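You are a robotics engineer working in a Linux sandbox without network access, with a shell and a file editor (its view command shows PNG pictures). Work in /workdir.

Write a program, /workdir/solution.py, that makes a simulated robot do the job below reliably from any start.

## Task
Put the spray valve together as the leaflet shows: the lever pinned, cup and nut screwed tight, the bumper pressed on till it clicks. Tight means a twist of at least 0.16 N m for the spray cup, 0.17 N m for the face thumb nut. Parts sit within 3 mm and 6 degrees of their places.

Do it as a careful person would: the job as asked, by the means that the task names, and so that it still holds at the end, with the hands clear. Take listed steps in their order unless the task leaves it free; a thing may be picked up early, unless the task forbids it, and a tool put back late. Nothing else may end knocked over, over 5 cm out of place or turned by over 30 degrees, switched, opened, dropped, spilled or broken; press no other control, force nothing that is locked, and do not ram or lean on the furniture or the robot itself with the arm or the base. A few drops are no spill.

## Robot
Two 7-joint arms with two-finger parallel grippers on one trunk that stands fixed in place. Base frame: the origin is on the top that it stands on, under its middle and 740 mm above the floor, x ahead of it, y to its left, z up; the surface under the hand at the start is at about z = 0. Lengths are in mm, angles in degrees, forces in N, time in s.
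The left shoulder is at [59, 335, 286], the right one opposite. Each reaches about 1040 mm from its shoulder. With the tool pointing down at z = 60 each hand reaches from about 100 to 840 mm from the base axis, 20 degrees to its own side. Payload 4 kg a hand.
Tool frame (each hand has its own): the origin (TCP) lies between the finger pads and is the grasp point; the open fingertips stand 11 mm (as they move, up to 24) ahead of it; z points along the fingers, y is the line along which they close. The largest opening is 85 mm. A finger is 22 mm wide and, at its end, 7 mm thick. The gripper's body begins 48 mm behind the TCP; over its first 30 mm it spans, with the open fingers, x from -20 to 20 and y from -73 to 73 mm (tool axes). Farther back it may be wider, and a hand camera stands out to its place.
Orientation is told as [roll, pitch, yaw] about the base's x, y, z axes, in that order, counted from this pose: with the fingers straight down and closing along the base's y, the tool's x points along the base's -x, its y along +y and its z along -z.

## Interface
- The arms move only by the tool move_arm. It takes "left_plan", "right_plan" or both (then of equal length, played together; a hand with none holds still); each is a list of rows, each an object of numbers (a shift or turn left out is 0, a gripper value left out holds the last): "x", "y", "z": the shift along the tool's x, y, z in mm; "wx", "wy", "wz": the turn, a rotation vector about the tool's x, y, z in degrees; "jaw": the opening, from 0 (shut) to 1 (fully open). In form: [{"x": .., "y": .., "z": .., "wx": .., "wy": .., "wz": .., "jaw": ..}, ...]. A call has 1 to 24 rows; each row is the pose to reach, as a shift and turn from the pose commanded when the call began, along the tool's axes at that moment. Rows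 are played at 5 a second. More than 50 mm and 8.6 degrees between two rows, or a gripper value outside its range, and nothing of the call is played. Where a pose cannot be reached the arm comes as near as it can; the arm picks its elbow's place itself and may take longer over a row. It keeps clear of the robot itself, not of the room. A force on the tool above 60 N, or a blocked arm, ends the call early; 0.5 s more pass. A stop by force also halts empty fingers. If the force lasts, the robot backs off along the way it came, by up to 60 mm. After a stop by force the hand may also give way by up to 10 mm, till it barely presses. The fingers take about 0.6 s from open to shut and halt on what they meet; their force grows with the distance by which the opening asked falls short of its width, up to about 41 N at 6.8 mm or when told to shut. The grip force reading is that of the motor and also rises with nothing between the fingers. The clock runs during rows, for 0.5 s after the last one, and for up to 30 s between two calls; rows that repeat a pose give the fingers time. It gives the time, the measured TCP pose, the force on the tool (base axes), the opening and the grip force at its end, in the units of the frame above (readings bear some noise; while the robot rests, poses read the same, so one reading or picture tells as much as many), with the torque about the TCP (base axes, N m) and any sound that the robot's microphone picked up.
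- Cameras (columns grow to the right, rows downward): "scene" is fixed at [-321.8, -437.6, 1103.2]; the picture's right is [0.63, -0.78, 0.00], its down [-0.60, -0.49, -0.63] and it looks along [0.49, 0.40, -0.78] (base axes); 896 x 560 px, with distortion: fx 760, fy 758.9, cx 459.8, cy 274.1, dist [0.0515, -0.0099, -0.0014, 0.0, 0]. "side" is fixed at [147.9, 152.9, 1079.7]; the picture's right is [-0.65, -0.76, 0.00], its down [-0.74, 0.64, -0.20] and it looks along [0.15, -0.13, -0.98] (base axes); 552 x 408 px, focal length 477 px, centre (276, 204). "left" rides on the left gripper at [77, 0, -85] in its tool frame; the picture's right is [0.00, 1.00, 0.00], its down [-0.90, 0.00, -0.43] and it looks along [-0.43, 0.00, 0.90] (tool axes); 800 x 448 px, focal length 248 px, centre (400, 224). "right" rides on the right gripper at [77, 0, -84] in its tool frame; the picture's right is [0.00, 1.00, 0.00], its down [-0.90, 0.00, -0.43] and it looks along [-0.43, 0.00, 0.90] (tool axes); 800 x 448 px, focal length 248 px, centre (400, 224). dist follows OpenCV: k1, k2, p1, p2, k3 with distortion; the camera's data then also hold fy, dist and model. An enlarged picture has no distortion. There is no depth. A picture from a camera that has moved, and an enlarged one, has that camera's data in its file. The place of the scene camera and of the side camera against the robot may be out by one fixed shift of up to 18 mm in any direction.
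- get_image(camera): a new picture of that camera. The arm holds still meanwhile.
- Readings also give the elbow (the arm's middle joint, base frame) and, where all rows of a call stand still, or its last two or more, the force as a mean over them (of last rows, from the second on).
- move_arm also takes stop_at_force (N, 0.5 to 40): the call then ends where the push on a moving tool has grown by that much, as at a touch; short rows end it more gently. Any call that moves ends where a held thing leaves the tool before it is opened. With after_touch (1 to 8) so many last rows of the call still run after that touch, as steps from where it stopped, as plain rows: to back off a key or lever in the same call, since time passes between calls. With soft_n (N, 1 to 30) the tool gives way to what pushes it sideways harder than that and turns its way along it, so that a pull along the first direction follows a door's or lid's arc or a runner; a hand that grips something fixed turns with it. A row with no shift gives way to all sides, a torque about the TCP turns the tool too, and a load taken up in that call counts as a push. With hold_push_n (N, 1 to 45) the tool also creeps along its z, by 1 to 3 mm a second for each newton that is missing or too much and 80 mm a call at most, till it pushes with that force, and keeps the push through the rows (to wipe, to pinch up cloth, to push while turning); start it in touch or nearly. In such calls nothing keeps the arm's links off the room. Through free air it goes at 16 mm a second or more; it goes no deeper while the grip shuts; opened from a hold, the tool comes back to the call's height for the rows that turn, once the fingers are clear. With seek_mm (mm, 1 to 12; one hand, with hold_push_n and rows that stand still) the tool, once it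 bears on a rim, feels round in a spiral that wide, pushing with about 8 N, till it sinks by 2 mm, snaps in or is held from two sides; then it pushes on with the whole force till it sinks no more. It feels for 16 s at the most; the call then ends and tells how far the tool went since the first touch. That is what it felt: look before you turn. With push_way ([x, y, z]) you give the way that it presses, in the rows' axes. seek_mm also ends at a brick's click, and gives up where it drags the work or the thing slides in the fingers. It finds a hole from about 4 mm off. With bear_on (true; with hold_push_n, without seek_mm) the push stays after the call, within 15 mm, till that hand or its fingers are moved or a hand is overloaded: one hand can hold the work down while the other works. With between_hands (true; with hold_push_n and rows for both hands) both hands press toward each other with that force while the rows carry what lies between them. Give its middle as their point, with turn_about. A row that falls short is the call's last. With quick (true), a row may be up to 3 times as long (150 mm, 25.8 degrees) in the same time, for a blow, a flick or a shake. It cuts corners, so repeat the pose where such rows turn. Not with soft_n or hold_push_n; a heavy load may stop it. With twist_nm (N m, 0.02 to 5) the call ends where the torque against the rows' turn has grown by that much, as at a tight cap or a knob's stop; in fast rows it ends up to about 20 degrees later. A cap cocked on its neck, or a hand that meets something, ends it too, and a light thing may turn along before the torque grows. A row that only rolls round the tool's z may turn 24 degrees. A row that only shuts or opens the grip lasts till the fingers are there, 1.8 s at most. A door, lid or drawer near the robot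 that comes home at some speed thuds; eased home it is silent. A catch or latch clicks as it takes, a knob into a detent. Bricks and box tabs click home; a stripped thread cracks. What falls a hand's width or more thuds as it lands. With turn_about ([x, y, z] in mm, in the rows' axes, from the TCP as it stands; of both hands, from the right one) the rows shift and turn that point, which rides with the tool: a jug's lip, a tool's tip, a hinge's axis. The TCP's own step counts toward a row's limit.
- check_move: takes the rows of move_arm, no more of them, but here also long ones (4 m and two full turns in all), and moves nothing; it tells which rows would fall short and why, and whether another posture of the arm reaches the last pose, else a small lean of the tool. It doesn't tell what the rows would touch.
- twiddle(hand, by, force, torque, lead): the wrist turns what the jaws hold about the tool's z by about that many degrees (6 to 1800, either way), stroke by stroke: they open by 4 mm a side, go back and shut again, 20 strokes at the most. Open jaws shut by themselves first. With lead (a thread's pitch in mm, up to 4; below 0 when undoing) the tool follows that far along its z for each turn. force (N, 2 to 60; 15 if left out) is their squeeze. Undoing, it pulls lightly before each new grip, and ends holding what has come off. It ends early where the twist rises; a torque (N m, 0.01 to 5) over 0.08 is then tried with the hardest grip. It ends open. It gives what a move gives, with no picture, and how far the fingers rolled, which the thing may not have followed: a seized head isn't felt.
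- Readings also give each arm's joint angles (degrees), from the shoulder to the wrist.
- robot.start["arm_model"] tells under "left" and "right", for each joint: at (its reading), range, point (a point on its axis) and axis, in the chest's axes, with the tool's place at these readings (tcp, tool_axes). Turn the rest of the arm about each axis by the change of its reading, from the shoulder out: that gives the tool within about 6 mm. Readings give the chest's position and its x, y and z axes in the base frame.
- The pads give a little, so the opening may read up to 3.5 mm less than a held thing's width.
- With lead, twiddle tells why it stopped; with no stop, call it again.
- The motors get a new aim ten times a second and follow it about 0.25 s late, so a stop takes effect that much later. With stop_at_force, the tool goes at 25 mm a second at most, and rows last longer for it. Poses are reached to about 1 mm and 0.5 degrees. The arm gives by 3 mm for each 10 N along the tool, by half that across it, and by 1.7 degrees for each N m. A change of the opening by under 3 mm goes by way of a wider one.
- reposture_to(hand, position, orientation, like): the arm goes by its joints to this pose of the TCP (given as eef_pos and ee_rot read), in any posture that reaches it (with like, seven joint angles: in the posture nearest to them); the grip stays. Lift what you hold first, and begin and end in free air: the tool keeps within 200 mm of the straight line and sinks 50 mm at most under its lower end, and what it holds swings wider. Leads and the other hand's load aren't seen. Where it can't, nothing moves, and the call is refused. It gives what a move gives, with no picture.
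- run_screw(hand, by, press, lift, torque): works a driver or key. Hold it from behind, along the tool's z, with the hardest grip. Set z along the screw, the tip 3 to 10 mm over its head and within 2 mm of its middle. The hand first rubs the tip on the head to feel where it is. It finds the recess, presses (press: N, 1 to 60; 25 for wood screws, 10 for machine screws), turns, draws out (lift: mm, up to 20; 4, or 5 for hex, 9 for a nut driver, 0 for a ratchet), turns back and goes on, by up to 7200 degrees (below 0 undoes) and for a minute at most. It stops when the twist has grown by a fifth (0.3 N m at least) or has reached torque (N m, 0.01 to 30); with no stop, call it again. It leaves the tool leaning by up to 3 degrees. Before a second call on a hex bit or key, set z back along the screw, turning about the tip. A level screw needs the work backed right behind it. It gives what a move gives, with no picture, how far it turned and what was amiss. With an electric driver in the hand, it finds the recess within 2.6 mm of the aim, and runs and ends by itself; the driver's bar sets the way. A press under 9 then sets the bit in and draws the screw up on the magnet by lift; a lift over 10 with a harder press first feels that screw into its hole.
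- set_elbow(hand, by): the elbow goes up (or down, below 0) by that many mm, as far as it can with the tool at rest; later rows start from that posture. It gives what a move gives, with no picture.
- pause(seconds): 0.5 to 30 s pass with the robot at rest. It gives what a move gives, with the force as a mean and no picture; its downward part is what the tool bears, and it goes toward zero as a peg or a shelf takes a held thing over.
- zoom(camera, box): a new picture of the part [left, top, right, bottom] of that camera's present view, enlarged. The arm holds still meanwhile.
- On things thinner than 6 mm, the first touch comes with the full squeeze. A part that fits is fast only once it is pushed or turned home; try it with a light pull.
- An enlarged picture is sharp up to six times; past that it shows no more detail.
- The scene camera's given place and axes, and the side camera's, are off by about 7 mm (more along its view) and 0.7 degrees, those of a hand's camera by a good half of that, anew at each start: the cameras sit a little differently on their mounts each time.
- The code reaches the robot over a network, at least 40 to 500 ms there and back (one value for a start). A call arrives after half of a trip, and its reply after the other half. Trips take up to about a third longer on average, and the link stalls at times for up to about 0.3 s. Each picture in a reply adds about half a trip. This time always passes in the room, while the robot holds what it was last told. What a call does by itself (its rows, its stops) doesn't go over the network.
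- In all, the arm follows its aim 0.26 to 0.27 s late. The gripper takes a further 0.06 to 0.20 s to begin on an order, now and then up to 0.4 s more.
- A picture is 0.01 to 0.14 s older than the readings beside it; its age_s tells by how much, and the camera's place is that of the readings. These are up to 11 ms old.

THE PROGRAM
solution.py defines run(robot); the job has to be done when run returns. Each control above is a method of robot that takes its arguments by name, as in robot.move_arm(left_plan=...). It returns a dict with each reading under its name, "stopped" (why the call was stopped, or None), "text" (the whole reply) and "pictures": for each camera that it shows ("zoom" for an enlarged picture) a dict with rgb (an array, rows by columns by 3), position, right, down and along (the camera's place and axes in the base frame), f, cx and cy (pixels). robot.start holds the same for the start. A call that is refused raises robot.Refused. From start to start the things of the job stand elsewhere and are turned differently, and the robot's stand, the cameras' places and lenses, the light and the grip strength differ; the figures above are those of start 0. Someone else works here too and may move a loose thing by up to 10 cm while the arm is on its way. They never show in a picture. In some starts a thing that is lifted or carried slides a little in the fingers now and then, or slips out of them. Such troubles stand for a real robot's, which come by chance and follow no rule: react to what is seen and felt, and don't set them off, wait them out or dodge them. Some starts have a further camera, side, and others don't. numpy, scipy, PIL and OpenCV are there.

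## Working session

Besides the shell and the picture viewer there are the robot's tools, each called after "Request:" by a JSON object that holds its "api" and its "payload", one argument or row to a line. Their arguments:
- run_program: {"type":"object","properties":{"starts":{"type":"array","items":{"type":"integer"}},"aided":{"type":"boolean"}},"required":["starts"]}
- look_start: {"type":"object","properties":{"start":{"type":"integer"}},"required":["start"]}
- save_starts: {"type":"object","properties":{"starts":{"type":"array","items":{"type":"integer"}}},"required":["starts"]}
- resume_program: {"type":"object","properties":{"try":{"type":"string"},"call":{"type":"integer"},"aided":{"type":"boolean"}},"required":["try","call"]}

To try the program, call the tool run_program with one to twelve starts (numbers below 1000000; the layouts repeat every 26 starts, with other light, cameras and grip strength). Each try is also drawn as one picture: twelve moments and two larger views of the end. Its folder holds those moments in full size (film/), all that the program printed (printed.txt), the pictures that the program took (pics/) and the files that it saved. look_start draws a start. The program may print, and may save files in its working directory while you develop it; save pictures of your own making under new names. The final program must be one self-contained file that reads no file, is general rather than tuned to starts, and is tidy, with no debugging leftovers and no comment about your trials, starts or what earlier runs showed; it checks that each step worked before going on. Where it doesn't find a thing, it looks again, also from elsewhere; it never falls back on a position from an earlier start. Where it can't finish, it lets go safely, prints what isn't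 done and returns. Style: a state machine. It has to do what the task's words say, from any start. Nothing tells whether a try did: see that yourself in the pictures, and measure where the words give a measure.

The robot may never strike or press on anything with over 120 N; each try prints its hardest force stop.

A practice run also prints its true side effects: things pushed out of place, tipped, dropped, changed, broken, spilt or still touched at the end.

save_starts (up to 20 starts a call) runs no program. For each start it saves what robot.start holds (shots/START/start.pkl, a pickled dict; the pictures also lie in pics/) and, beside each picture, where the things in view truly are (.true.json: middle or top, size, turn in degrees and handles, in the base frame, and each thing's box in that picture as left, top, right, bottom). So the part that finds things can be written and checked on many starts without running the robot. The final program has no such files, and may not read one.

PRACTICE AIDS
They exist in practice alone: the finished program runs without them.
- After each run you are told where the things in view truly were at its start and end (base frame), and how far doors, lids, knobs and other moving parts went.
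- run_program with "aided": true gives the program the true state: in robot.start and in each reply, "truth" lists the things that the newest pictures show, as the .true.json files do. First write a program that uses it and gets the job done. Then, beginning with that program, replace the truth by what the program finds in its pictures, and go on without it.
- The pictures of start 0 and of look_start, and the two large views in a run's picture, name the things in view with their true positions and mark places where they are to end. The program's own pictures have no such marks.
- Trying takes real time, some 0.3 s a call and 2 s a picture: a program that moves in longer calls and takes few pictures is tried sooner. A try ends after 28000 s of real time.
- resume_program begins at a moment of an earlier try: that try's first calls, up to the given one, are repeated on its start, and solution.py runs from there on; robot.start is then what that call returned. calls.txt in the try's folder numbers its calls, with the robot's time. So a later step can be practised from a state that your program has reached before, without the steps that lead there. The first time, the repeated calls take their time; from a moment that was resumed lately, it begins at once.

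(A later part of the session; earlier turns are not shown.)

```bash
cd /workdir; cat src/h_parts.py src/j_grips.py src/m_places.py
```

```text
# ------------------------------------------------------------------- parts

class Part:
    """A thing to be found. rests: the ways it can lie, as turns of its frame; the first is the usual one."""

    def __init__(self, name, shape, rests=(np.eye(4),), round_about=None, levels=(0.0, 4.0), yaws=(-180.0, 180.0)):
        self.name, self.shape, self.round_about, self.levels, self.yaws = name, shape, round_about, levels, yaws
        self.outlines = [carry(piece.pose, np.vstack([strokes[:, :3] for strokes, _ in piece.edges(1e4 * Z, 4.0)]))
                         for piece in shape]
        self.skin, self.hulls = np.vstack(self.outlines), self.outlines
        self.low, self.high = self.skin.min(0), self.skin.max(0)
        self.middle = (self.low + self.high) / 2
        self.radius = float(np.linalg.norm(self.skin - self.middle, axis=1).max())
        self.rests = [raised(R, -self.foot(R)) for R in rests]

    def foot(self, T):
        return float(carry(T, self.skin)[:, 2].min())

    def centre(self, T):
        return carry(T, self.middle)

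    def has_yaw(self, T):
        """Whether turning it about the vertical changes its look."""
        return self.round_about is None or abs(T[2, :3] @ self.round_about) < 0.9

    def nearest_rest(self, T):
        """The part lying on the table at the origin, turned as nearly as it can be as in T."""
        if self.round_about is None:
            up = max((R[2, :3] for R in self.rests), key=lambda up: up @ T[2, :3])
        else:
            rise = T[2, :3] @ self.round_about
            flat = unit(T[2, :3] - rise * self.round_about)
            up = np.sign(rise) * self.round_about if abs(rise) > 0.7 else flat
        R = swing(T[:3, :3] @ up, Z) @ placed(T, 0.0)
        return raised(R, -self.foot(R))

    def solids(self, T):
        if self.round_about is Z:
            return [post(T, self.high[0], self.low[2], self.high[2])]
        return [block(T, outline.min(0), outline.max(0)) for outline in self.outlines]


def bar(a, b, width, height, weight=1.0):
    a, b = np.array(a), np.array(b)
    aside = unit(b - a)[::-1] * [-1, 1] * width / 2
    return Prism([a - aside, b - aside, b + aside, a + aside], -height / 2, height / 2, weight=weight)


def sheet_lines(*lines):
    return Wire([carry(shift(z=5.0) @ turn(Y, 30.0), [(0, a, b), (0, c, d)]) for a, b, c, d in lines])


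HINGE, BORE, SPIGOT_TOP = np.array([38.0, 0.0, 158.0]), np.array([26.0, 0.0, 131.3]), 179.8
LEVER_EYE = shift(52.4, 9.2)
UPRIGHT, UPSIDE_DOWN, LYING = np.eye(4), turn(Y, 180.0), turn(Y, 90.0)

LEAFLET = Part("leaflet", [sheet_lines(
    (-210, -1, 210, -1), (-200, 5, 200, 5), (-200, 94, 200, 94), *((y, 5, y, 94) for y in (-200, -41, 120, 200)),
    (-163, 10, -77, 10), (-163, 81, -77, 81), (-163, 10, -163, 81), (-77, 10, -77, 81))], levels=(4.0,), yaws=(-12.0, 12.0))
LEAFLET.hulls = [np.array([(x, y, z) for x, z in ((0, 0), (155, 270)) for y in (-210, 210)])]
TRAY = Part("tray", [painted("grey", brick([-170, -130, 0], [170, 130, 13]))], levels=(0.0,), yaws=(-90.0, 90.0))
BODY = Part("valve body", [
    brick([-74.5, -59.8, 0], [74.5, 59.8, 18.5]),
    painted("black", Lathe([(0, 28, 0), (14.8, 28, 0.3), (14.8, 115, 0), (0, 115, 0)])),
    brick([-14.5, -14.5, 115], [1, 14.5, 147], weight=0.2), brick([-14.5, -14.5, 147], [14.5, 14.5, 156.5], weight=0.2),
    Lathe([(9, 156, 0), (13.4, 156, 0), (13.4, 168, 0.5), (9, 168, 0)], weight=0.5),
    painted("brass", Lathe([(7.1, 166, 0), (10.9, 166, 0), (10.9, 168, 1), (10.9, 179.3, 1.5), (7.1, 179.7, 1.5)], weight=1.5)),
    Lathe([(7.2, 2, 0), (14.9, 2, 0), (14.9, 25.3, 1), (7.2, 25.7, 1)], shift(z=BORE[2]) @ ALONG_X),
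    *(tube(3.8, 7.7, y, y + 3.6, shift(*HINGE) @ ALONG_Y) for y in (-12.3, 8.7)),
    *(brick([14, y, 151.8], [32, y + 3.6, 164.2], weight=0.6) for y in (-12.3, 8.7))], levels=(0.0,))
RING = Part("hold-open ring", [Hoop(39.4, 2.3)], round_about=Z, levels=(0.0, 12.0))
CARTRIDGE = Part("valve cartridge", [
    Lathe([(0, -18, 0), (3.8, -18, 0.5), (4.5, -17.3, 0), (4.5, -12, 0), (0, -12, 0)], ALONG_X, 0.6),
    painted("brass", Prism(polygon(6, 18.0), -12, -4, ALONG_X @ turn(Z, 30.0))),
    painted("brass", Lathe([(0, -4, 0), (6.9, -4, 0.5), (6.9, 7.8, 0.7), (6.9, 9.7, 0.7), (6.9, 17, 0), (5.9, 18, 1),
                            (0, 18, 0)], ALONG_X))], round_about=X, levels=(0.0, 10.0))
PIN = Part("pivot pin", [
    painted("black", Prism(polygon(8, 15.5), -23.7, -6, ALONG_X)),
    Lathe([(0, -6, 0), (3, -6, 0.5), (3, 21, 0), (1.85, 24.1, 1), (0, 24.1, 0)], ALONG_X)], round_about=X, levels=(0.0, 10.0))
LEVER = Part("squeeze lever", [
    painted("green", bar((-59.9, -12.6), (-9.9, -8.7), 9.7, 15.4)), bar((-9.9, -8.7), (16.1, 3.5), 4.3, 14.0, 0.7),
    bar((16.1, 3.5), (49.3, 4.0), 4.3, 14.0, 0.7), tube(3.2, 8.0, -7.5, 7.5, LEVER_EYE)],
    (UPRIGHT, turn(X, 180.0)), levels=(0.0, 12.0))
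STRAINER = Part("mesh strainer", [
    painted("brass", tube(0, 6.5, 0, 1.8, weight=0.5)), Lathe([(5.5, 1.8, 0), (6.3, 1.8, 0.1), (6.3, 11.7, 0), (5.5, 11.7, 0)]),
    painted("brass", Lathe([(5, 11.7, 0), (6.55, 11.7, 0.3), (6.55, 13.4, 1), (5, 13.4, 1)]))], (UPRIGHT, LYING, UPSIDE_DOWN), Z)
RESTRICTOR = Part("flow restrictor", [painted("orange", tube(1.5, 6.5, 0, 9.6))], (UPRIGHT, LYING), Z)
CUP = Part("spray cup", [
    Lathe([(11.5, 0, 0.5), (15, 0, 0.5), (15, 12.4, 0), (26.85, 12.4, 0.5), (26.85, 15.3, 1), (24, 15.3, 0), (24, 27.5, 1),
           (21.15, 27.5, 1), (21.15, 18.6, 0.4), (0, 18.6, 0), (0, 12, 0), (11.5, 12, 0)]),
    painted("brass", Lathe([(0, 18.6, 0), (2.9, 18.6, 0), (2.9, 44.9, 1), (2.1, 45.7, 1), (0, 45.7, 0)]))], round_about=Z)
GASKET = Part("face gasket", [painted("red", tube(14, 19.95, 0, 5.3))], round_about=Z, levels=(0.0, 12.0))
FACE = Part("spray face", [painted("white", Lathe([(3.4, 0, 1), (19.85, 0, 0.5), (19.85, 11.2, 1), (3.4, 11.2, 2.5)]))],
            (UPRIGHT, LYING), Z)
NUT = Part("face thumb nut", [painted("brass", Lathe([(3.3, 0, 1), (8, 0, 0.5), (8, 5.1, 0), (12, 5.1, 1), (12, 16, 1),
                                                      (3.3, 16, 1)]))], (UPRIGHT, LYING, UPSIDE_DOWN), Z)
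BUMPER = Part("rubber bumper", [painted("green", tube(24.6, 29.0, 0, 21.5))], (UPRIGHT, LYING), Z)


# ------------------------------------------------------------------- grips
# A grip is (penalty, the part's pose, the tool's pose in the part's frame, the opening to come with).

WIDTHS = {BODY: 29.9, RING: 6.5, CARTRIDGE: 21.0, PIN: 15.6, LEVER: 9.9, STRAINER: 13.2, RESTRICTOR: 12.8, CUP: 53.3,
          GASKET: 38.8, FACE: 39.5, NUT: 24.3, BUMPER: 58.7}
# Where the fingertips stand above the foot of a round part, and how much higher they may.
TIP_HEIGHTS = {STRAINER: (7.5, 1.5), RESTRICTOR: (4.5, 1.0), CUP: (8.0, 2.5), GASKET: (2.3, 0.0), FACE: (6.0, 1.0),
               NUT: (6.5, 4.0), BUMPER: (7.0, 6.0)}
# What a part lies on in its tray, as corners of blocks round its middle.
CRADLES = {RING: [([-48, y - 3.5, 0], [48, y + 3.5, 12]) for y in (-18, 18)],
           GASKET: [([-27, y - 3, 0], [27, y + 3, 12]) for y in (-12, 12)],
           LEVER: [([x - 4, -30, 0], [x + 4, 30, 12]) for x in (-42, 38)],
           PIN: [([-30, -13, 0], [20, 13, 18])], CARTRIDGE: [([-8, -11, 0], [14, 11, 20])]}


def tip(part, x=0.0):
    """A point of the fingers' front edge while they hold a part."""
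    return np.array([x, 0.0, tip_reach(WIDTHS[part])])


RING_GRIP = reaching(pointing(180.0, 45.0), tip(RING, -11.0), [0.0, 39.0, -8.3])
# The pin and the cartridge are taken clear of the posts of their cradles; the rows give the lean and the rear corner.
CARTRIDGE_GRIPS, PIN_GRIPS = ([(penalty, reaching(pointing(0.0, lean), tip(part, -11.0), [x, 0.0, z])) for penalty, lean, x, z in rows]
                              for part, rows in ((CARTRIDGE, ((0, 35, -21.0, -12.3), (25, 25, -23.0, -10.8), (25, 50, -14.0, -7.3))),
                                                 (PIN, ((0, 0, -18.5, -5.5), (20, -10, -18.5, -2.5), (45, -20, -18.5, 1.0)))))
LEVER_GRIPS = [turn(X, 90.0 - 90.0 * side) @ reaching(pointing(4.5 * side), tip(LEVER), [-37.5, -10.8 * side, -6.0])
               for side in (1, -1)]
BODY_GRIPS = [placed(pointing(camera), 140.0 * Z) for camera in (0.0, 180.0)]


def leaned(part, grip, lean):
    """An upright grip with the tool leaning about the line along which the fingers close; they reach as low as before."""
    return grip @ shift(x=11.0 * lean / 45.0) @ about(shift(*tip(part, -11.0 * np.sign(lean))), turn(Y, lean))


def upright_grips(part, T, leans):
    """Grips on a round part that stands, from all sides; a small one may sit off the middle of the pads."""
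    (height, spare), width = TIP_HEIGHTS[part], WIDTHS[part]
    asides = (0.0, -4.0, 4.0, -8.0, 8.0) if width < 20.0 else (0.0, -3.0, 3.0)
    grips = [(15.0 * lift + 8.0 * abs(aside) + 3.0 * abs(lean),
              leaned(part, reaching(pointing(0.0), tip(part, aside), (height + lift - min(abs(lean) / 10.0, height - 2.3)) * Z), lean))
             for lift in np.unique([0.0, spare]) for lean in leans for aside in (asides if abs(lean) < 10.0 else (0.0,))]
    return [(penalty + extra, T @ turn(Z, yaw), grip, width + gap)
            for yaw in range(0, 360, 10) for penalty, grip in grips for gap, extra in ((16.0, 0.0), (7.0, 30.0))]


def lying_grips(part, T, grips, lifts):
    """Grips on a long part, also a little higher up and with the fingers less open."""
    up = np.sign(T[2, 2])
    return [(penalty + 15.0 * lift + extra, T, raised(grip, up * lift), WIDTHS[part] + gap)
            for penalty, grip in grips for lift in lifts for gap, extra in ((13.0, 0.0), (7.0, 30.0))]


def working_grips(part, T):
    """The grips with which a part that lies so can be put straight into its place."""
    if part is BODY:
        return [(0.0, T, grip, WIDTHS[part] + 25.0) for grip in BODY_GRIPS]
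    if part is LEVER:
        return lying_grips(part, T, [(-5.0 * lean, leaned(part, LEVER_GRIPS[int(T[2, 2] < 0)], lean)) for lean in (0.0, -5.0, -10.0)],
                           (0.0, 2.0, 4.0))
    if part.round_about is X:
        return lying_grips(part, T, PIN_GRIPS if part is PIN else CARTRIDGE_GRIPS, (0.0, 1.5, 3.0))
    if T[2, 2] < 0.9:
        return []
    if part is RING:
        return [(15.0 * lift, T @ turn(Z, yaw), raised(grip, lift), WIDTHS[part] + 7.5) for yaw in range(0, 360, 10)
                for grip in (RING_GRIP, mirrored(RING_GRIP)) for lift in (0.0, 2.0)]
    return upright_grips(part, T, (0.0, -7.0, 7.0))


def moving_grips(part, T):
    """Further grips, which will do for moving a part to a better place."""
    leans = (0.0, -15.0, 15.0, -30.0, 30.0, -45.0, 45.0)
    if part in TIP_HEIGHTS and T[2, 2] > 0.9:
        return upright_grips(part, T, leans)
    if part is LEVER or part.round_about is X:
        grip = LEVER_GRIPS[int(T[2, 2] < 0)] if part is LEVER else reaching(pointing(0.0), tip(part), [-7.5, 0.0, -5.5])
        grips = [(2.0 * abs(lean), leaned(part, grip @ turn(Z, by), lean)) for by in (0.0, 180.0) for lean in leans[:5]
                 if part is not PIN or lean * (90.0 - by) <= 0.0]
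        return lying_grips(part, T, grips, (0.0, 1.5))
    return working_grips(part, T)


# ------------------------------------------------------- places on the body

def lever_pose(gap, angle):
    """The lever with its eye a gap before the hinge, swung out from hanging by an angle."""
    return shift(*HINGE + gap * X) @ turn(Y, -angle) @ pose(np.stack([Z, -X, -Y], 1), 0.0) @ inverse(LEVER_EYE)


# For the parts that go on from above: the height of their foot as they meet the valve, once they are in, and at home.
HEIGHTS = {STRAINER: (SPIGOT_TOP, 176.5, 156.0), RESTRICTOR: (SPIGOT_TOP, 177.5, 170.0), CUP: (SPIGOT_TOP, 175.0, 168.0),
           GASKET: (195.5, 194.5, 186.6), FACE: (213.7, 195.0, 192.5), NUT: (213.7, 211.8, 203.8), BUMPER: (195.5, 193.0, 184.0)}
HOMES = {RING: shift(z=21.0), CARTRIDGE: shift(22.0, 0.0, BORE[2]) @ turn(Z, 180.0), LEVER: lever_pose(0.0, 0.0),
         PIN: shift(*HINGE - 6.3 * Y) @ turn(Z, 90.0), **{part: shift(z=heights[2]) for part, heights in HEIGHTS.items()}}
PITCHES = {CUP: 1.35, NUT: 1.1}
TWIST = 0.25
FIRST_TURN = 200.0
LEVER_SWING = 60.0

# The ring snakes down past the hinge and the valve's bore: its centre, the bearing of its grip and its two tilts.
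RING_WAY = [shift(x, y, z) @ turn(Z, grip - 90.0) @ turn(X, -roll) @ turn(Y, pitch) for x, y, z, grip, roll, pitch in (
    (14.5, 0, 215, 105, 0, 0), (14.5, 0, 160, 105, 0, 0), (13.5, 1, 146, 107, 2, 2), (5, 6, 134, 114, 8, 2),
    (6, 4, 107, 113, 19, 2), (5, 7, 90, 119, 15, 5), (-3, 8, 80, 145, 8, 7), (-4, 4, 42, 145, 6, 10), (0, 0, 32, 145, 3, 10))]
# For the parts that go in sideways: how the shut fingers stand at their back end, and how far behind it they wait.
PUSHERS = {CARTRIDGE: (reaching(pointing(0.0, 35.0), [11.0, 0.0, tip_reach(0.0)], CARTRIDGE.low * X), 34.0),
           PIN: (reaching(pointing(0.0), [11.0, 0.0, tip_reach(0.0)], PIN.low * X - 5.5 * Z), 18.0)}


def pushing(part, body, gap):
    return body @ HOMES[part] @ shift(x=-gap) @ PUSHERS[part][0]


def hanging_way(body, tool):
    """The tool's poses while it lets the pinned lever down."""
    hinge, pads = body @ shift(*HINGE), shift(z=16.0)
    return [about(hinge, turn(Y, (LEVER_SWING - 8.0) * share)) @ tool @ about(pads, turn(Y, -25.0 * min(1.0, 1.5 * share)))
            for share in np.linspace(0.0, 1.0, 14)[1:]]


def fitting_ways(part, body, grip):
    """The ways by which a part that is held so can be put onto the body."""
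    home = body @ HOMES[part]
    if part is RING:
        return [[body @ (T if grip[1, 3] > 0 else mirrored(T)) @ grip for T in RING_WAY]]
    if part is CARTRIDGE:
        return [[home @ shift(x=-48.0) @ grip, home @ shift(x=-7.0) @ grip, pushing(part, body, 0.0)]]
    if part is PIN:
        return [[home @ shift(-38.0, 0.0, 38.0) @ grip, home @ shift(x=-9.0) @ grip]]
    if part is LEVER:
        tools = [body @ lever_pose(gap, LEVER_SWING) @ grip for gap in (40.0, 0.0)]
        return [tools + hanging_way(body, tools[1])[6::6]]
    turns = np.linspace(0.0, FIRST_TURN, 4) if part in PITCHES else (0,)
    return [[body @ shift(z=HEIGHTS[part][0] + lift) @ turn(Z, yaw - by) @ grip for lift, by in ((45, 0), *((0, by) for by in turns))]
            for yaw in range(0, 360, 30)]


def dragging_ways(start, goal):
    """The body's ways over the table, with their penalties; it tips least when drawn along its own y."""
    step = (goal - start)[:3, 3]
    for yaw in (bearing(start[:3, 0]), bearing(step) + 90.0, bearing(step) - 90.0):
        stops = [start, placed(turn(Z, yaw), start[:3, 3]), placed(turn(Z, yaw), goal[:3, 3]), goal]
        way = [T for A, B in zip(stops, stops[1:]) if max(apart(A, B)) > 0.5 for T in blend(A, B, 7.0, 6.0)]
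        yield len(way) + 40.0 * bool(way) + 1.5 * abs(step @ heading(yaw)), way


PLATE = box_skin([-75.0, -60.0, 1.0], [75.0, 60.0, 18.0], 12.0)
```

```bash
cd /workdir; cat src/k_bench.py src/l_fetching.py
```

```text
# --------------------------------------------------------------- the bench

LOOSE = (RING, LEVER, BUMPER, CUP, GASKET, FACE, CARTRIDGE, PIN, NUT, RESTRICTOR, STRAINER)
HEAD = Part("valve head", BODY.shape[1:])
# Where the left hand looks from (x, y, z and its camera's bearing), in turn; the right one mirrors it.
STATIONS = ((300, 230, 470, 180), (400, 120, 430, 0), (200, 90, 380, -50), (480, 440, 440, 180), (290, 560, 400, 10))
SURE, DOUBTFUL = 0.3, 0.17


class Sighting:
    """A part laid onto some views, and how well it fits them."""

    def __init__(self, part, T, views, spans, frame=None, scenery=()):
        frame = shift(*part.centre(T)) if frame is None else frame
        fit = Fit(part.shape, T, views, spans, frame, scenery, np.clip(part.radius / 110.0, 0.25, 0.5))
        self.pose, self.support = fit.pose, fit.support
        self.merit = fit.support * np.mean([likeness(part, fit.pose, view, scenery) for view in views])


class Bench:
    """What is known of the things on the table."""

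    def __init__(self, room, hands):
        self.room, self.hands = room, hands
        self.fixtures, self.places, self.fitted, self.mistakes = [], {}, {}, []

    @property
    def body(self):
        return self.places[BODY]

    def assembly(self):
        """The body and the parts on it, each with its pose."""
        return [(BODY, self.body), *((part, self.body @ T) for part, T in self.fitted.items())]

    def in_hand(self):
        return [(hand.part, hand.pose @ hand.held) for hand in self.hands if hand.part]

    def scenery(self, *without):
        """What may hide a part near the body."""
        things = [(part.shape, T) for part, T in self.assembly() + self.in_hand() if part not in without]
        return things + [finger for hand in self.hands if hand.part is PIN for finger in fingers(hand.pose, hand.opening)]

    def note(self, part, T):
        self.places[part] = T
        things = self.assembly() if part is BODY else [(part, T)]
        self.room.things[part.name] = [solid for thing, U in things for solid in thing.solids(U)]

    def forget(self, part):
        self.places.pop(part, None)
        self.room.things.pop(part.name, None)

    def note_fitted(self, part, T):
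        self.forget(part)
        self.fitted[part] = T
        self.note(BODY, self.body)

    def tray_under(self, point):
        return next((T for part, T in self.fixtures if part is TRAY and np.all(np.abs(carry(inverse(T), point)[:2]) < [168, 128])), None)

    def note_cradle(self, part, T):
        tray = self.tray_under(T[:3, 3])
        if part in CRADLES and tray is not None and part.foot(T) > 7.0:
            frame = placed(tray if part.round_about is Z else T, T[:3, 3] * [1, 1, 0])
            self.room.things[part.name + " cradle"] = [block(frame, low, high) for low, high in CRADLES[part]]

    # -- the whole table

    def views_from(self, station):
        views = []
        for hand in self.hands:
            T = placed(pointing(station[3]), station[:3])
            try:
                if station[1] < 200:
                    hand.other.make_way()
                hand.travel(T if hand.side == "left" else mirrored(T))
                views.append(hand.overlook())
            except Trouble as trouble:
                print(trouble)
        return views

    def find_fixtures(self, survey):
        for part, solids in ((LEAFLET, leaflet_solids), (TRAY, tray_solids), (TRAY, tray_solids)):
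            if sum(other is part for other, _ in self.fixtures) < (2 if part is TRAY else 1):
                merit, T, _ = survey.find(part, self.within_reach, self.fixtures)
                if merit > 0.25:
                    self.fixtures.append((part, placed(T, T[:3, 3] * [1, 1, 0])))
                    self.room.things["%s %d" % (part.name, len(self.fixtures))] = solids(self.fixtures[-1][1])
        return len(self.fixtures) == 3

    @staticmethod
    def within_reach(places):
        return (places[:, 0] > -150.0) & (np.hypot(places[:, 0], places[:, 1]) < 900.0)

    def find_part(self, survey, part, known):
        """The merit and the pose of a part's best sighting, set onto what it lies on."""
        def allowed(places):
            wrong = [np.linalg.norm(places[:, :2] - spot[:2], axis=1) < 6.0 for other, spot in self.mistakes if other is part]
            return self.within_reach(places) & (np.sum(wrong, axis=0) < 2)

        best = survey.find(part, allowed, known)
        if len(part.rests) > 1 and best[0] < 0.5:
            best = max(best, survey.find(part, allowed, known, part.rests[1:]), key=lambda row: row[0] - 0.05 * (row is not best))
        merit, T, view = best
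        if T is None:
            return merit, T
        on_tray = part is not BODY and self.tray_under(T[:3, 3]) is not None
        sight = part.centre(T) - view.eye
        return merit, shift(*sight / sight[2] * ((part.levels[1] if on_tray else 0.0) - part.foot(T))) @ T

    def survey(self, needed):
        """Find all that lies about anew, from further stations too until the needed parts are found."""
        held = [part for part, _ in self.in_hand()]
        merits = {part: 0.0 for part in (BODY, *LOOSE) if part not in self.fitted and part not in held}
        for station in STATIONS:
            survey = Survey(self.views_from(station))
            complete = self.find_fixtures(survey)
            for part in [part for part, merit in merits.items() if merit < SURE]:
                known = self.fixtures + self.in_hand() + (self.assembly() if merits.get(BODY, 0.0) >= SURE else [])
                known += [(other, self.places[other]) for other in LOOSE if merits.get(other, 0.0) >= SURE]
                merit, T = self.find_part(survey, part, known)
                if merit > max(merits[part], DOUBTFUL):
                    merits[part] = merit
                    self.note(part, T)
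            if complete and all(merits.get(part, 1.0) >= SURE for part in needed):
                break
        for part in [part for part, merit in merits.items() if merit == 0.0]:
            self.forget(part)

    def free_spots(self, radius, without=()):
        """Places on the bare table with that much room round them, and the room that they have."""
        spots = np.array([(x, y, 8.0) for x in range(160, 601, 15) for y in range(-390, 391, 15)])
        rooms = clearance(spots[:, None], self.room.solids(("table", *without)), radius + 45.0) - radius
        return spots[rooms > 0] * [1, 1, 0], rooms[rooms > 0]

    # -- close up

    def sight(self, part, T, views, spans, frame=None, scenery=(), least=DOUBTFUL):
        sighting = Sighting(part, T, views, spans, frame, scenery)
        if sighting.merit < least:
            raise Trouble("the %s is not seen where it should be" % part.name)
        return sighting.pose

    def sight_loose(self, part, views):
        """Set right the place of a part that lies about."""
        T = self.places[part]
        swivel = part.has_yaw(T) * np.clip(400.0 / part.radius, 6.0, 10.0)
        scenery = self.scenery(part) if BODY in self.places and part is not BODY else ()
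        try:
            T = self.sight(part, T, views, [6, 6, 4 * (part is not BODY), 0, 0, swivel], scenery=scenery)
        except Trouble:
            self.mistakes.append((part, part.centre(T)))
            raise
        level = part.levels[1] if part is not BODY and self.tray_under(T[:3, 3]) is not None else 0.0
        if abs(part.foot(T) - level) < 2.0 and part.round_about is not X:
            T = self.sight(part, raised(T, level - part.foot(T)), views, [1.5, 1.5, 0, 0, 0, swivel / 4], scenery=scenery)
        self.note(part, T)

    def sight_valve(self, views, reach=4.0):
        """Set the body's place right by the look of its head, or of the cup once that is on it."""
        top = CUP if CUP in self.fitted else HEAD
        T = self.body @ self.fitted.get(top, np.eye(4))
        seen = self.sight(top, T, views, [reach, reach, 0, 0, 0, 3.0 * (top is HEAD)], shift(*self.body[:3, 3] + 160.0 * Z),
                          self.scenery(BODY if top is HEAD else top))
        self.note(BODY, seen @ inverse(T) @ self.body)

    def sight_held(self, hand, views):
        """Set right how the part lies in the fingers, in which it may have slid or turned."""
        part, T = hand.part, hand.pose @ hand.held
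        frame, scenery = hand.pose @ shift(*tip(part) - 5.0 * Z), self.scenery(part) if BODY in self.places else ()
        swing_span = min(2.0, 90.0 / part.radius)
        best = Sighting(part, T, views, [0.7, 0.5, 0.7, 1.0, swing_span, 1.0], frame, scenery)
        for pitches, gain in (((0.0,), 1.1), ((-10.0, 10.0, -22.0, 22.0), 1.15)):
            for pitch in pitches:
                wide = Sighting(part, about(frame, turn(Y, pitch)) @ T, views, [5, 1, 5, 2, 6, 2], frame, scenery)
                best = wide if wide.merit > gain * best.merit else best
            if best.merit > 0.35:
                break
        if best.merit < DOUBTFUL:
            raise Trouble("the %s is not seen in the fingers" % part.name)
        hand.held = inverse(hand.pose) @ best.pose


# ---------------------------------------------------------------- fetching
# A way is a list of tool poses; for a given grip, ways(grip) tells those by which the part can be put to its use.

Plan = collections.namedtuple("Plan", "cost hand place grip opening")


class NoGrip(Trouble):
    """A part cannot be taken as it lies."""


def hover(part, place, tool):
    """The tool raised till its fingers are well above a part."""
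    return raised(tool, carry(place, part.skin)[:, 2].max() - carry(tool, tip(part))[2] + 32.0)


class Fetcher:
    """Takes parts up with grips that suit their use, and sets them down."""

    def __init__(self, bench):
        self.bench, self.room, self.hands = bench, bench.room, bench.hands

    def best_way(self, hand, part, ways):
        """The cost and the poses of the way that suits a hand best."""
        solids = self.room.solids((BODY.name, part.name, "stand")) + hand.other.solids(parked=True)
        return min([(np.inf, None), *((hand.cost(way, WIDTHS[part], solids), way) for way in ways)], key=lambda row: row[0])

    def plan(self, part, grips, ways, hands, least_room):
        """The cheapest of the grips that leave the fingers enough room."""
        T = self.bench.places[part]
        solids = self.room.solids((part.name, "stand", part.name + " cradle" if part.round_about is X else ""))
        best, costs = Plan(np.inf, *[None] * 4), {}
        for penalty, place, grip, opening in sorted(grips(part, T), key=lambda row: row[0]):
            if penalty >= best.cost:
                break
            tool, skin = place @ grip, np.vstack([hand_skin(opening), hand_skin(WIDTHS[part])])
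            tips = carry(tool, skin[skin[:, 2] > -60.0])
            room, room_above = clearance(np.array([tips, tips + 4.0 * Z]), solids, 6.0)
            for hand in hands if room >= least_room else ():
                use, reach = (hand, grip[:3, :3].round(2).tobytes()), (hand, tool[:3, :3].round(2).tobytes(), opening)
                if use not in costs:
                    costs[use] = self.best_way(hand, part, ways(grip))[0]
                if reach not in costs and costs[use] < best.cost:
                    costs[reach] = hand.cost([hover(part, place, tool), tool], opening, solids + hand.other.solids(parked=True))
                cost = penalty + 6.0 * (6.0 - room_above) + costs[use] + costs.get(reach, np.inf)
                if cost < best.cost:
                    best = Plan(cost, hand, place, grip, opening)
        if best.hand is None:
            raise NoGrip("no grip suits the %s as it lies" % part.name)
        return best

    def take(self, part, ways, hands, grips=working_grips):
        """Shut one of the hands on a part."""
        if part not in self.bench.places:
            raise Trouble("the %s has not been found" % part.name)
        _, hand, place, grip, opening = self.plan(part, grips, ways, hands, -1.5)
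        hand.other.make_way()
        above = hover(part, place, place @ grip)
        self.bench.sight_loose(part, hand.look_twice(carry(place, part.skin), hand.aside(above), above, opening))
        _, hand, place, grip, opening = self.plan(part, grips, ways, [hand], 1.0)
        tool, above = place @ grip, hover(part, place, place @ grip)
        hand.travel(above, opening)
        hand.way_out = [above]
        hand.approach(raised(tool, 8.0), 5.0, 4.0)
        hand.trim(raised(tool, 8.0), Z, 0.6)
        hand.approach(raised(hand.goal, tool[2, 3] - hand.pose[2, 3]), 2.0, 4.0)
        self.bench.sight(part, place, [hand.look(carry(place, part.skin))], [1.5, 1.5, 0, 0, 0, 0], least=0.1)
        hand.grip(part, shift(*(inverse(hand.pose) @ tool)[:3, 3] * [1, 0, 1]) @ inverse(grip))
        self.bench.forget(part)
        return hand

    def lift(self, part, ways, hands, grips=working_grips):
        hand = self.take(part, ways, hands, grips)
        hand.withdraw()
        self.bench.sight_held(hand, [hand.look(carry(hand.pose, hand.load))])
        return hand

    def fetch(self, part, ways, hands):
        """The hand that then holds the part; where no grip will do at once, the part is first moved to a better place."""
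        for hand in self.hands:
            if hand.part is part and hand in hands and self.best_way(hand, part, ways(inverse(hand.held)))[1]:
                return hand
            if hand.part is part or hand.part and hand in hands:
                self.put_down(hand)
        try:
            return self.lift(part, ways, hands)
        except NoGrip:
            self.set_aside(part)
            return self.lift(part, ways, hands)

    def setting_ways(self, part, T, grip):
        """Ways to set a part down at the best free spots, lying as it does at T."""
        spots, rooms = self.bench.free_spots(part.radius + 12.0, (part.name,))
        spots = spots[np.argsort(0.1 * np.linalg.norm(spots - [330.0, 0.0, 0.0], axis=1) - np.minimum(rooms, 45.0))]
        rest = part.nearest_rest(T)
        rest = shift(*-part.centre(rest)[:2]) @ rest
        return [[raised(tool, 45.0), tool] for spot in spots[:40:13] for yaw in range(0, 360, 45)
                for tool in [shift(*spot) @ turn(Z, yaw) @ rest @ grip]]

    def set_aside(self, part):
        T = self.bench.places[part]
        hands = [hand for hand in self.hands if not hand.part]
        self.put_down(self.lift(part, lambda grip: self.setting_ways(part, T, grip), hands, moving_grips))

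    def put_down(self, hand):
        part = hand.part
        way = self.best_way(hand, part, self.setting_ways(part, hand.pose @ hand.held, inverse(hand.held)))[1]
        if way is None:
            raise Trouble("there is no place to set the %s down" % part.name)
        hand.other.make_way()
        hand.travel(way[0])
        self.set_down(hand, way[1])

    def set_down(self, hand, tool):
        """Lower what the hand holds till the table bears it, and let go."""
        part = hand.part
        hand.way_out = [hover(part, tool @ hand.held, tool)]
        hand.approach(raised(tool, 8.0), 8.0)
        hand.line(raised(tool, -3.0), 1.5, stop_at_force=2.5)
        place = hand.pose @ hand.held
        hand.release(WIDTHS[part] + 14.0)
        self.bench.note(part, raised(place, -part.foot(place)))
        hand.withdraw()
```

```bash
cd /workdir; cat tools/dev.py tools/st.py tools/lg.sh tools/ed.py tmp/ld.py; cat src/d_room.py
```

```text
# ---- development aids (not part of the final program)
import time as _time, pickle as _pickle, os as _os, json as _json
np.set_printoptions(suppress=True, precision=2, linewidth=220)
TRUTH, _count, _job = {}, [0], [None]
_plain_call = Link.call
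_say = print


def print(*words):
    line = " ".join(map(str, words))
    with open("log.txt", "a") as f:
        f.write(line + "\n")
    if line.startswith(("Not done", "The spray")):
        _say(line[:60])


_ALL = {p.name: p for p in (LEAFLET, TRAY, BODY, HEAD, *LOOSE)}


def _note_truth(reply):
    for t in reply.get("truth") or []:
        TRUTH[t["name"].split()[-1]] = dict(t, at=_count[0])


def _f(v, d=1):
    return "[" + ",".join("%.*f" % (d, x) for x in v) + "]"


def _logged_call(self, name, **arguments):
    t0 = _time.time()
    _count[0] += 1
    try:
        reply = _plain_call(self, name, **arguments)
    except self.robot.Refused as e:
        print("#%d %s REFUSED %s %s" % (_count[0], name, " ".join(_f(arguments[k], 0) for k in ("position", "orientation", "like") if k in arguments), str(e)[:200]))
        _count[0] -= 1
        raise
    _note_truth(reply)
    side = arguments.get("hand") or arguments.get("camera") or ("left" if "left_plan" in arguments else "right")
    opts = " ".join("%s=%s" % (k[:9], _f(v) if isinstance(v, list) else v) for k, v in arguments.items() if not k.endswith("_plan") and k not in ("hand", "camera", "like", "box", "position", "orientation"))
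    if name == "check_move":
        print("#%d check %s" % (_count[0], reply["text"][:400].replace("\n", " | ")))
    elif name in ("get_image", "zoom"):
        print("#%d %s %s" % (_count[0], name, side))
    else:
        r = self.readings
        n = len(arguments.get(side + "_plan", []))
        print("#%d %s %s%s %s p=%s r=%s F=%s w=%.1f q=%s t=%.0f (%.0fs)%s" % (
            _count[0], name.replace("move_arm", "mv").replace("reposture_to", "rp"), side[0], n or "", opts, _f(r[side + "_eef_pos"]), _f(r[side + "_ee_rot"], 0), _f(r[side + "_contact_force"]),
            r[side + "_gripper_width"], _f(r[side + "_joint angles"], 0), r["time_s"], _time.time() - t0,
            " STOP: %s" % reply["stopped"].split("; the commanded")[0][:150] if reply["stopped"] else ""))
        known = ("time_s", "left_", "right_", "chest", "left joints", "right joints", "truth", "stops so far", "stopped")
        extra = [l for l in reply["text"].split("\n") if l.strip() and not l.startswith(known)]
        if extra: print("    TEXT:", " | ".join(extra)[:400])
    return reply


Link.call = _logged_call
_plain_sighting = Sighting.__init__
_plain_zoom = Hand.zoom


def _zoom(self, box):
    view = _plain_zoom(self, box)
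    view.number, view.side = _count[0], self.side
    return view


Hand.zoom = _zoom


def _sighting(self, part, T, views, spans, frame=None, scenery=(), *more, **named):
    t0 = _time.process_time()
    _plain_sighting(self, part, T, views, spans, frame, scenery, *more, **named)
    key = "body" if part is HEAD else part.name.split()[-1]
    t = TRUTH.get(key)
    note = ""
    if t and t["at"] >= views[0].number:
        c = self.pose[:3, 3] + 90 * Z if key == "body" else part.centre(self.pose)
        note = " err=%s tilt=%s" % (_f(c - t["centre"]), t["tilt"])
        if key == "body": note += " dyaw=%.1f" % wrap(bearing(self.pose[:3, 0]) - t["yaw"])
    d = inverse(T) @ self.pose
    print("  SEE %s %s sp=%s sup=%.2f merit=%.2f moved=%s/%s%s (%.1fs)" % (key, [v.number for v in views], _f(spans, 0), self.support, self.merit, _f(part.centre(self.pose) - part.centre(T)), _f(turn_vector(d)), note, _time.process_time() - t0))
    with open("sights.pkl", "ab") as f:
        _pickle.dump(dict(part=part.name, start=T, pose=self.pose, spans=spans, frame=frame, merit=self.merit, truth=t,
                          views=[(v.number, v.side, v.pose, v.opening) for v in views],
                          scenery=[(next((p.name for p in _ALL.values() if p.shape is s), "finger"), U) for s, U in scenery]), f)


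Sighting.__init__ = _sighting
_plain_find = Bench.find_part


def _find_part(self, survey, part, known):
    merit, T = _plain_find(self, survey, part, known)
    t = TRUTH.get(part.name.split()[-1])
    if merit < 0.35 or t and T is not None and norm(part.centre(T)[:2] - t["centre"][:2]) > 4:
        print("  FIND %s %.2f %s truth %s" % (part.name, merit, None if T is None else _f(part.centre(T), 0), t and (t["centre"], t["tilt"])))
    return merit, T


Bench.find_part = _find_part
_plain_plan = Fetcher.plan


def _plan(self, part, *a):
    t0 = _time.process_time()
    p = _plain_plan(self, part, *a)
    print("  PLAN %s %s cost=%.0f cam=%.0f open=%.0f tcp=%s (%.1fs)" % (part.name, p.hand.side, p.cost, bearing((p.place @ p.grip)[:3, 0]), p.opening, _f((p.place @ p.grip)[:3, 3]), _time.process_time() - t0))
    return p


Fetcher.plan = _plan
_plain_enter = Job.enter


def _enter(self, state):
    if state != "choose":
        b = self.bench
        name = lambda p: p and p.name
        _pickle.dump(dict(state=state, part=name(self.part), done=[p.name for p in self.done], worker=self.worker.side, holder=self.holder and self.holder.side,
                          hands=[(h.correction, h.bias, h.aim, name(h.part), h.held, h.width, h.way_out) for h in self.hands],
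                          fixtures=[(p.name, T) for p, T in b.fixtures], places={p.name: T for p, T in b.places.items()},
                          fitted={p.name: T for p, T in b.fitted.items()}, things=self.room.things,
                          start=_START[0], count=_count[0]), open("state_%d.pkl" % _count[0], "wb"))
        line = ""
        if "body" in TRUTH and b.fitted:
            t = TRUTH["body"]
            B = shift(*t["centre"][:2]) @ turn(Z, t["yaw"])
            line = " ".join("%s%s/%d" % (k[:4], _f(carry(inverse(B), TRUTH[k]["centre"]), 0), TRUTH[k]["tilt"]) for k in [p.name.split()[-1] for p in b.fitted][-2:] if k in TRUTH)
        print("STATE %s %s call=%d t=%.0f real=%.0f %s" % (state, name(self.part), _count[0], self.link.readings["time_s"], _time.time() - _T0[0], line))
    if _STOP[0] and _STOP[0](self, state):
        return "end"
    return _plain_enter(self, state)


Job.enter = _enter
_START, _T0, _STOP = [None], [0.0], [None]


def run(robot):
    _T0[0] = _time.time()
    conf = _json.load(open("/workdir/tmp/conf.json"))
    if conf.get("stop"):
        _STOP[0] = eval("lambda job, state: " + conf["stop"])
    if "arm_model" in robot.start and robot.start["time_s"] < 1.0:
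        _START[0] = {"arm_model": robot.start["arm_model"], "chest position": robot.start["chest position"]}
        _note_truth(robot.start)
        return Job(robot).run()
    s = _pickle.load(open(conf["resume"], "rb"))
    _START[0], _count[0] = s["start"], s["count"]
    robot.start = {**robot.start, **s["start"], "pictures": _pickle.load(open("/workdir/shots/0/start.pkl", "rb"))["pictures"]}
    job = Job(robot)
    hand = {h.side: h for h in job.hands}
    job.part, job.done, job.worker, job.holder = _ALL.get(s["part"]), {_ALL[n] for n in s["done"]}, hand[s["worker"]], hand.get(s["holder"])
    for h, row in zip(job.hands, s["hands"]):
        h.correction, h.bias, h.aim, name, h.held, h.width, h.way_out = row
        h.part = _ALL.get(name)
    b = job.bench
    b.fixtures = [(_ALL[n], T) for n, T in s["fixtures"]]
    b.places, b.fitted = ({_ALL[n]: T for n, T in s[k].items()} for k in ("places", "fitted"))
    job.room.things = s["things"]
    job.run(conf.get("state") or s["state"])
import sys,glob,re,os
for a in sys.argv[1:]:
  for d in sorted(glob.glob('/workdir/runs/%03d_*'%int(a))):
    f=d+'/log.txt' if os.path.exists(d+'/log.txt') else d+'/printed.txt'
    out=[];state='';seen={};last=''
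    for l in open(f):
        l=l.strip()
        m=re.match(r'STATE (\w+) (.*) call=(\d+) t=(\d+) real=(\d+) ?(.*)',l)
        if m: state='%s:%s@%s'%(m[1],m[2].split()[-1],m[3]); last='%s t=%s real=%s'%(state,m[4],m[5]); continue
        m=re.match(r'#(\d+) ',l)
        if m: n=m[1]
        if l.startswith('In '):
            k=l.split(': ',1)[1][:70]; seen[k]=seen.get(k,0)+1
            if seen[k]<3: out.append('%s #%s %s'%(state,n,k))
        elif l.startswith(('Not done','The spray')): out.append(l[:32])
        elif l.startswith('NOTE'): out.append(l[5:])
    p=open(d+'/printed.txt').read()
    if 'Traceback' in p: out.append('CRASH '+' '.join(x.strip() for x in p[p.index('Traceback'):].split('\n')[-7:] if not x.strip().startswith(('~','^')))[:400])
    print(os.path.basename(d),last,'|',' | '.join(out),{k[:30]:v for k,v in seen.items() if v>2} or '')
#!/bin/bash
# usage: lg.sh RUNDIR-prefix from to : the log between two calls
cd /workdir; d=$(ls -d runs/$1* | head -1); awk -v a=$2 -v b=$3 '/^#[0-9]+ /{n=substr($1,2)+0} n>=a && n<=b' $(ls $d/log.txt 2>/dev/null || echo $d/printed.txt) | grep -vE "^#[0-9]+ (zoom|get_image)" | sed -e "${Q:-s/ q=\[[^]]*\]//}" -e 's/ ([0-9.]*s)//' -e 's/stopped in row \([0-9]*\) ([a-z]* hand): the force on the tool changed.*/row \1 force/' -e 's/stop_at_f=/sf/' -e 's/-0\.0\b/0/g; s/\b0\.0\b/0/g; s/-0\([],]\)/0\1/g' | cut -c1-${W:-220}

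def sub(f,a,b,n=1):
    f='/workdir/src/'+[x for x in __import__('os').listdir('/workdir/src') if x.startswith(f+'_')][0]
    s=open(f).read(); assert s.count(a)>=1,(f,a); open(f,'w').write(s.replace(a,b,n))
def between(f,a,b,new):
    f='/workdir/src/'+[x for x in __import__('os').listdir('/workdir/src') if x.startswith(f+'_')][0]
    s=open(f).read(); i=s.index(a); j=s.index(b,i) if b else len(s); open(f,'w').write(s[:i]+new+s[j:])
import sys; sys.path.insert(0,'/workdir/tools')
from L import *
import re
np.set_printoptions(suppress=True,precision=1,linewidth=200)
ALL={p.name:p for p in (LEAFLET,TRAY,BODY,HEAD,*LOOSE)}
def load(run,call):
    d=glob.glob('/workdir/runs/%s*'%run)[0]
    s=pickle.load(open(d+'/state_%d.pkl'%call,'rb'))
    rb=Fake(); rb.start={**pickle.load(open('/workdir/shots/0/start.pkl','rb')),**s['start']}
    for l in open(d+'/log.txt' if os.path.exists(d+'/log.txt') else d+'/printed.txt'):
        m=re.match(r'#(\d+) \w+ ([lr])\d* .*p=(\[.*?\]) r=(\[.*?\]).* w=([\d.]+) q=(\[.*?\])',l)
        if m and int(m[1])<=call:
            h={'l':'left','r':'right'}[m[2]]
            rb.start.update({h+'_eef_pos':eval(m[3]),h+'_ee_rot':eval(m[4]),h+'_gripper_width':float(m[5]),h+'_joint angles':eval(m[6])})
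    job=Job(rb); hand={h.side:h for h in job.hands}
    job.part, job.done, job.worker, job.holder = ALL.get(s["part"]), {ALL[n] for n in s["done"]}, hand[s["worker"]], hand.get(s["holder"])
    for h,row in zip(job.hands,s['hands']):
        h.correction,h.bias,h.aim,name,h.held,h.width,h.way_out=row; h.part=ALL.get(name)
    b=job.bench
    b.fixtures=[(ALL[n],T) for n,T in s['fixtures']]
    b.places,b.fitted=({ALL[n]:T for n,T in s[k].items()} for k in ('places','fitted'))
    job.room.things=s['things']
    return job
def sights(run):
    d=glob.glob('/workdir/runs/%s*'%run)[0]; out=[]
    with open(d+'/sights.pkl','rb') as f:
        while True:
            try: out.append(dict(pickle.load(f),dir=d))
            except EOFError: return out
def views_of(s):
    vs=[]
    for n,side,P,opening in s['views']:
        best=None
        for f in glob.glob(s['dir']+'/pics/*_zoom.json'):
            e=norm(np.array(json.load(open(f))['position'])-P[:3,3])
            k=abs(int(os.path.basename(f).split('_')[0])-n)
            if e<15 and (best is None or k<best[0]): best=(k,f)
        v=loadview(best[1][:-5]+'.png'); v.pose=P; v.opening=opening; v.number=n; vs.append(v)
    return vs
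def scenery_of(s): return [(ALL[n].shape if n in ALL else FINGER,U) for n,U in s['scenery']]
def sight_at(run,n,k=0): return [s for s in sights(run) if s['views'][-1][0]==n][k]


# --------------------------------------------------------------- clearance

FULL_OPENING = 85.0


def tip_reach(opening):
    """How far the fingertips stand ahead of the TCP."""
    return 24.3 - 57.15 + np.sqrt(57.15 ** 2 - (opening / 2 - 5.6) ** 2)


def spaced(corners, spacing):
    corners = np.asarray(corners, float)
    return np.vstack([np.linspace(a, b, int(norm(b - a) / spacing) + 2) for a, b in zip(corners, corners[1:])])


def box_skin(low, high, spacing=9.0):
    axes = [np.linspace(a, b, int((b - a) / spacing) + 2) for a, b in zip(low, high)]
    points = np.stack(np.meshgrid(*axes), -1).reshape(-1, 3)
    return points[np.any((points == low) | (points == high), 1)]


def tube_skin(radius, first, last, spacing=14.0):
    return np.array([radius * heading(a) + z * Z for z in np.arange(first, last, spacing) for a in range(0, 360, 18)])


HAND_BACK = np.vstack([
    box_skin([-30, -42, -100], [30, 42, -66]), tube_skin(40, -170, -95), tube_skin(47, -355, -170, 20.0),
    box_skin([-55, -15, -120], [-32, 15, -84]), box_skin([63, -17, -114], [97, 17, -82]),
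    box_skin([32, -46, -166], [78, 46, -138], 14.0)])


@functools.lru_cache(maxsize=64)
def hand_skin(opening):
    """Points on the hand's surface, in the tool frame."""
    inner, tip = opening / 2, tip_reach(opening)
    spread = opening / FULL_OPENING
    finger = spaced([(inner, tip - 37), (inner, tip), (inner + 8.5, tip), (inner + 8.5, tip - 6),
                     (inner + 13, tip - 10), (inner + 14, tip - 30)], 3.0)
    links = spaced([(inner + 1, tip - 40), (inner + 18, tip - 37), (inner + 33, tip - 49),
                    (63 + 12 * spread, -60 - 22 * spread), (56 + 14 * spread, -72 - 22 * spread), (40, -92)], 5.0)
    palm = spaced([(0, -48), (inner + 1, min(tip - 40, -48))], 6.0)
    half = [(x, y, z) for outline, xs in ((finger, np.linspace(-11, 11, 5)), (links, np.linspace(-16, 16, 5)),
                                          (palm, (-20, 0, 20))) for x in xs for y, z in outline]
    return np.vstack([half, np.array(half) * [1, -1, 1], HAND_BACK])


def solid(T, half, corner=0.0, coat=0.0):
    """A box round a pose as a row of numbers; it is widened by a round corner, and all over by a coat."""
    reach = np.abs(T[:3, :3]) @ np.add(half, [corner, corner, 0.0]) + coat
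    return np.concatenate([T[:3, 3] - reach, T[:3, 3] + reach, inverse(T)[:3].ravel(), half, [corner, coat]])


def block(T, low, high):
    return solid(T @ shift(*np.add(low, high) / 2), np.subtract(high, low) / 2)


def post(T, radius, bottom, top):
    return solid(T @ shift(z=(bottom + top) / 2), [0.0, 0.0, (top - bottom) / 2], radius)


def ball(centre, radius):
    return solid(shift(*centre), np.zeros(3), coat=radius)


def clearance(points, solids, most=30.0):
    """For each set of points, the least distance to the solids, if that is less than most."""
    flat, rows = points.reshape(-1, 3), np.reshape(solids, (-1, 23))
    least = np.full(len(flat), most)
    for row in rows[np.all((rows[:, :3] < flat.max(0) + most) & (rows[:, 3:6] > flat.min(0) - most), 1)]:
        near = np.flatnonzero(np.all((flat > row[:3] - most) & (flat < row[3:6] + most), 1))
        x, y, z = (np.abs(carry(row[6:18].reshape(3, 4), flat[near])) - row[18:21]).T
        aside = np.hypot(np.maximum(x, 0), np.maximum(y, 0)) + np.minimum(np.maximum(x, y), 0) - row[21]
        distance = np.hypot(np.maximum(aside, 0), np.maximum(z, 0)) + np.minimum(np.maximum(aside, z), 0) - row[22]
        least[near] = np.minimum(least[near], distance)
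    return least.reshape(points.shape[:-1]).min(-1)


def tray_solids(T):
    rims = [block(T, [-170, y - 2, 0], [170, y + 2, 14]) for y in (-128, 128)]
    rims += [block(T, [x - 2, -130, 0], [x + 2, 130, 14]) for x in (-168, 168)]
    return rims + [block(T, [-170, -130, 0], [170, 130, 4])]


def leaflet_solids(T):
    """T: the middle of the front foot, x pointing into the leaflet."""
    return [block(T @ turn(Y, 30.0), [-3, -213, -10], [50, 213, 312]), block(T, [150, -213, 0], [200, 213, 268])]


class Room:
    """What stands about, by name."""

    def __init__(self):
        self.things = {"table": [block(np.eye(4), [-2000, -2000, -500], [2000, 2000, 0])],
                       "trunk": [post(np.eye(4), 58, 0, 125), block(np.eye(4), [-110, -45, 115], [100, 45, 150]),
                                 post(np.eye(4), 32, 0, 1500), post(shift(60, 330), 60, 0, 340),
                                 post(shift(60, -330), 60, 0, 340)]}

    def solids(self, without=()):
        return [solid for name, solids in self.things.items() if name not in without for solid in solids]
```

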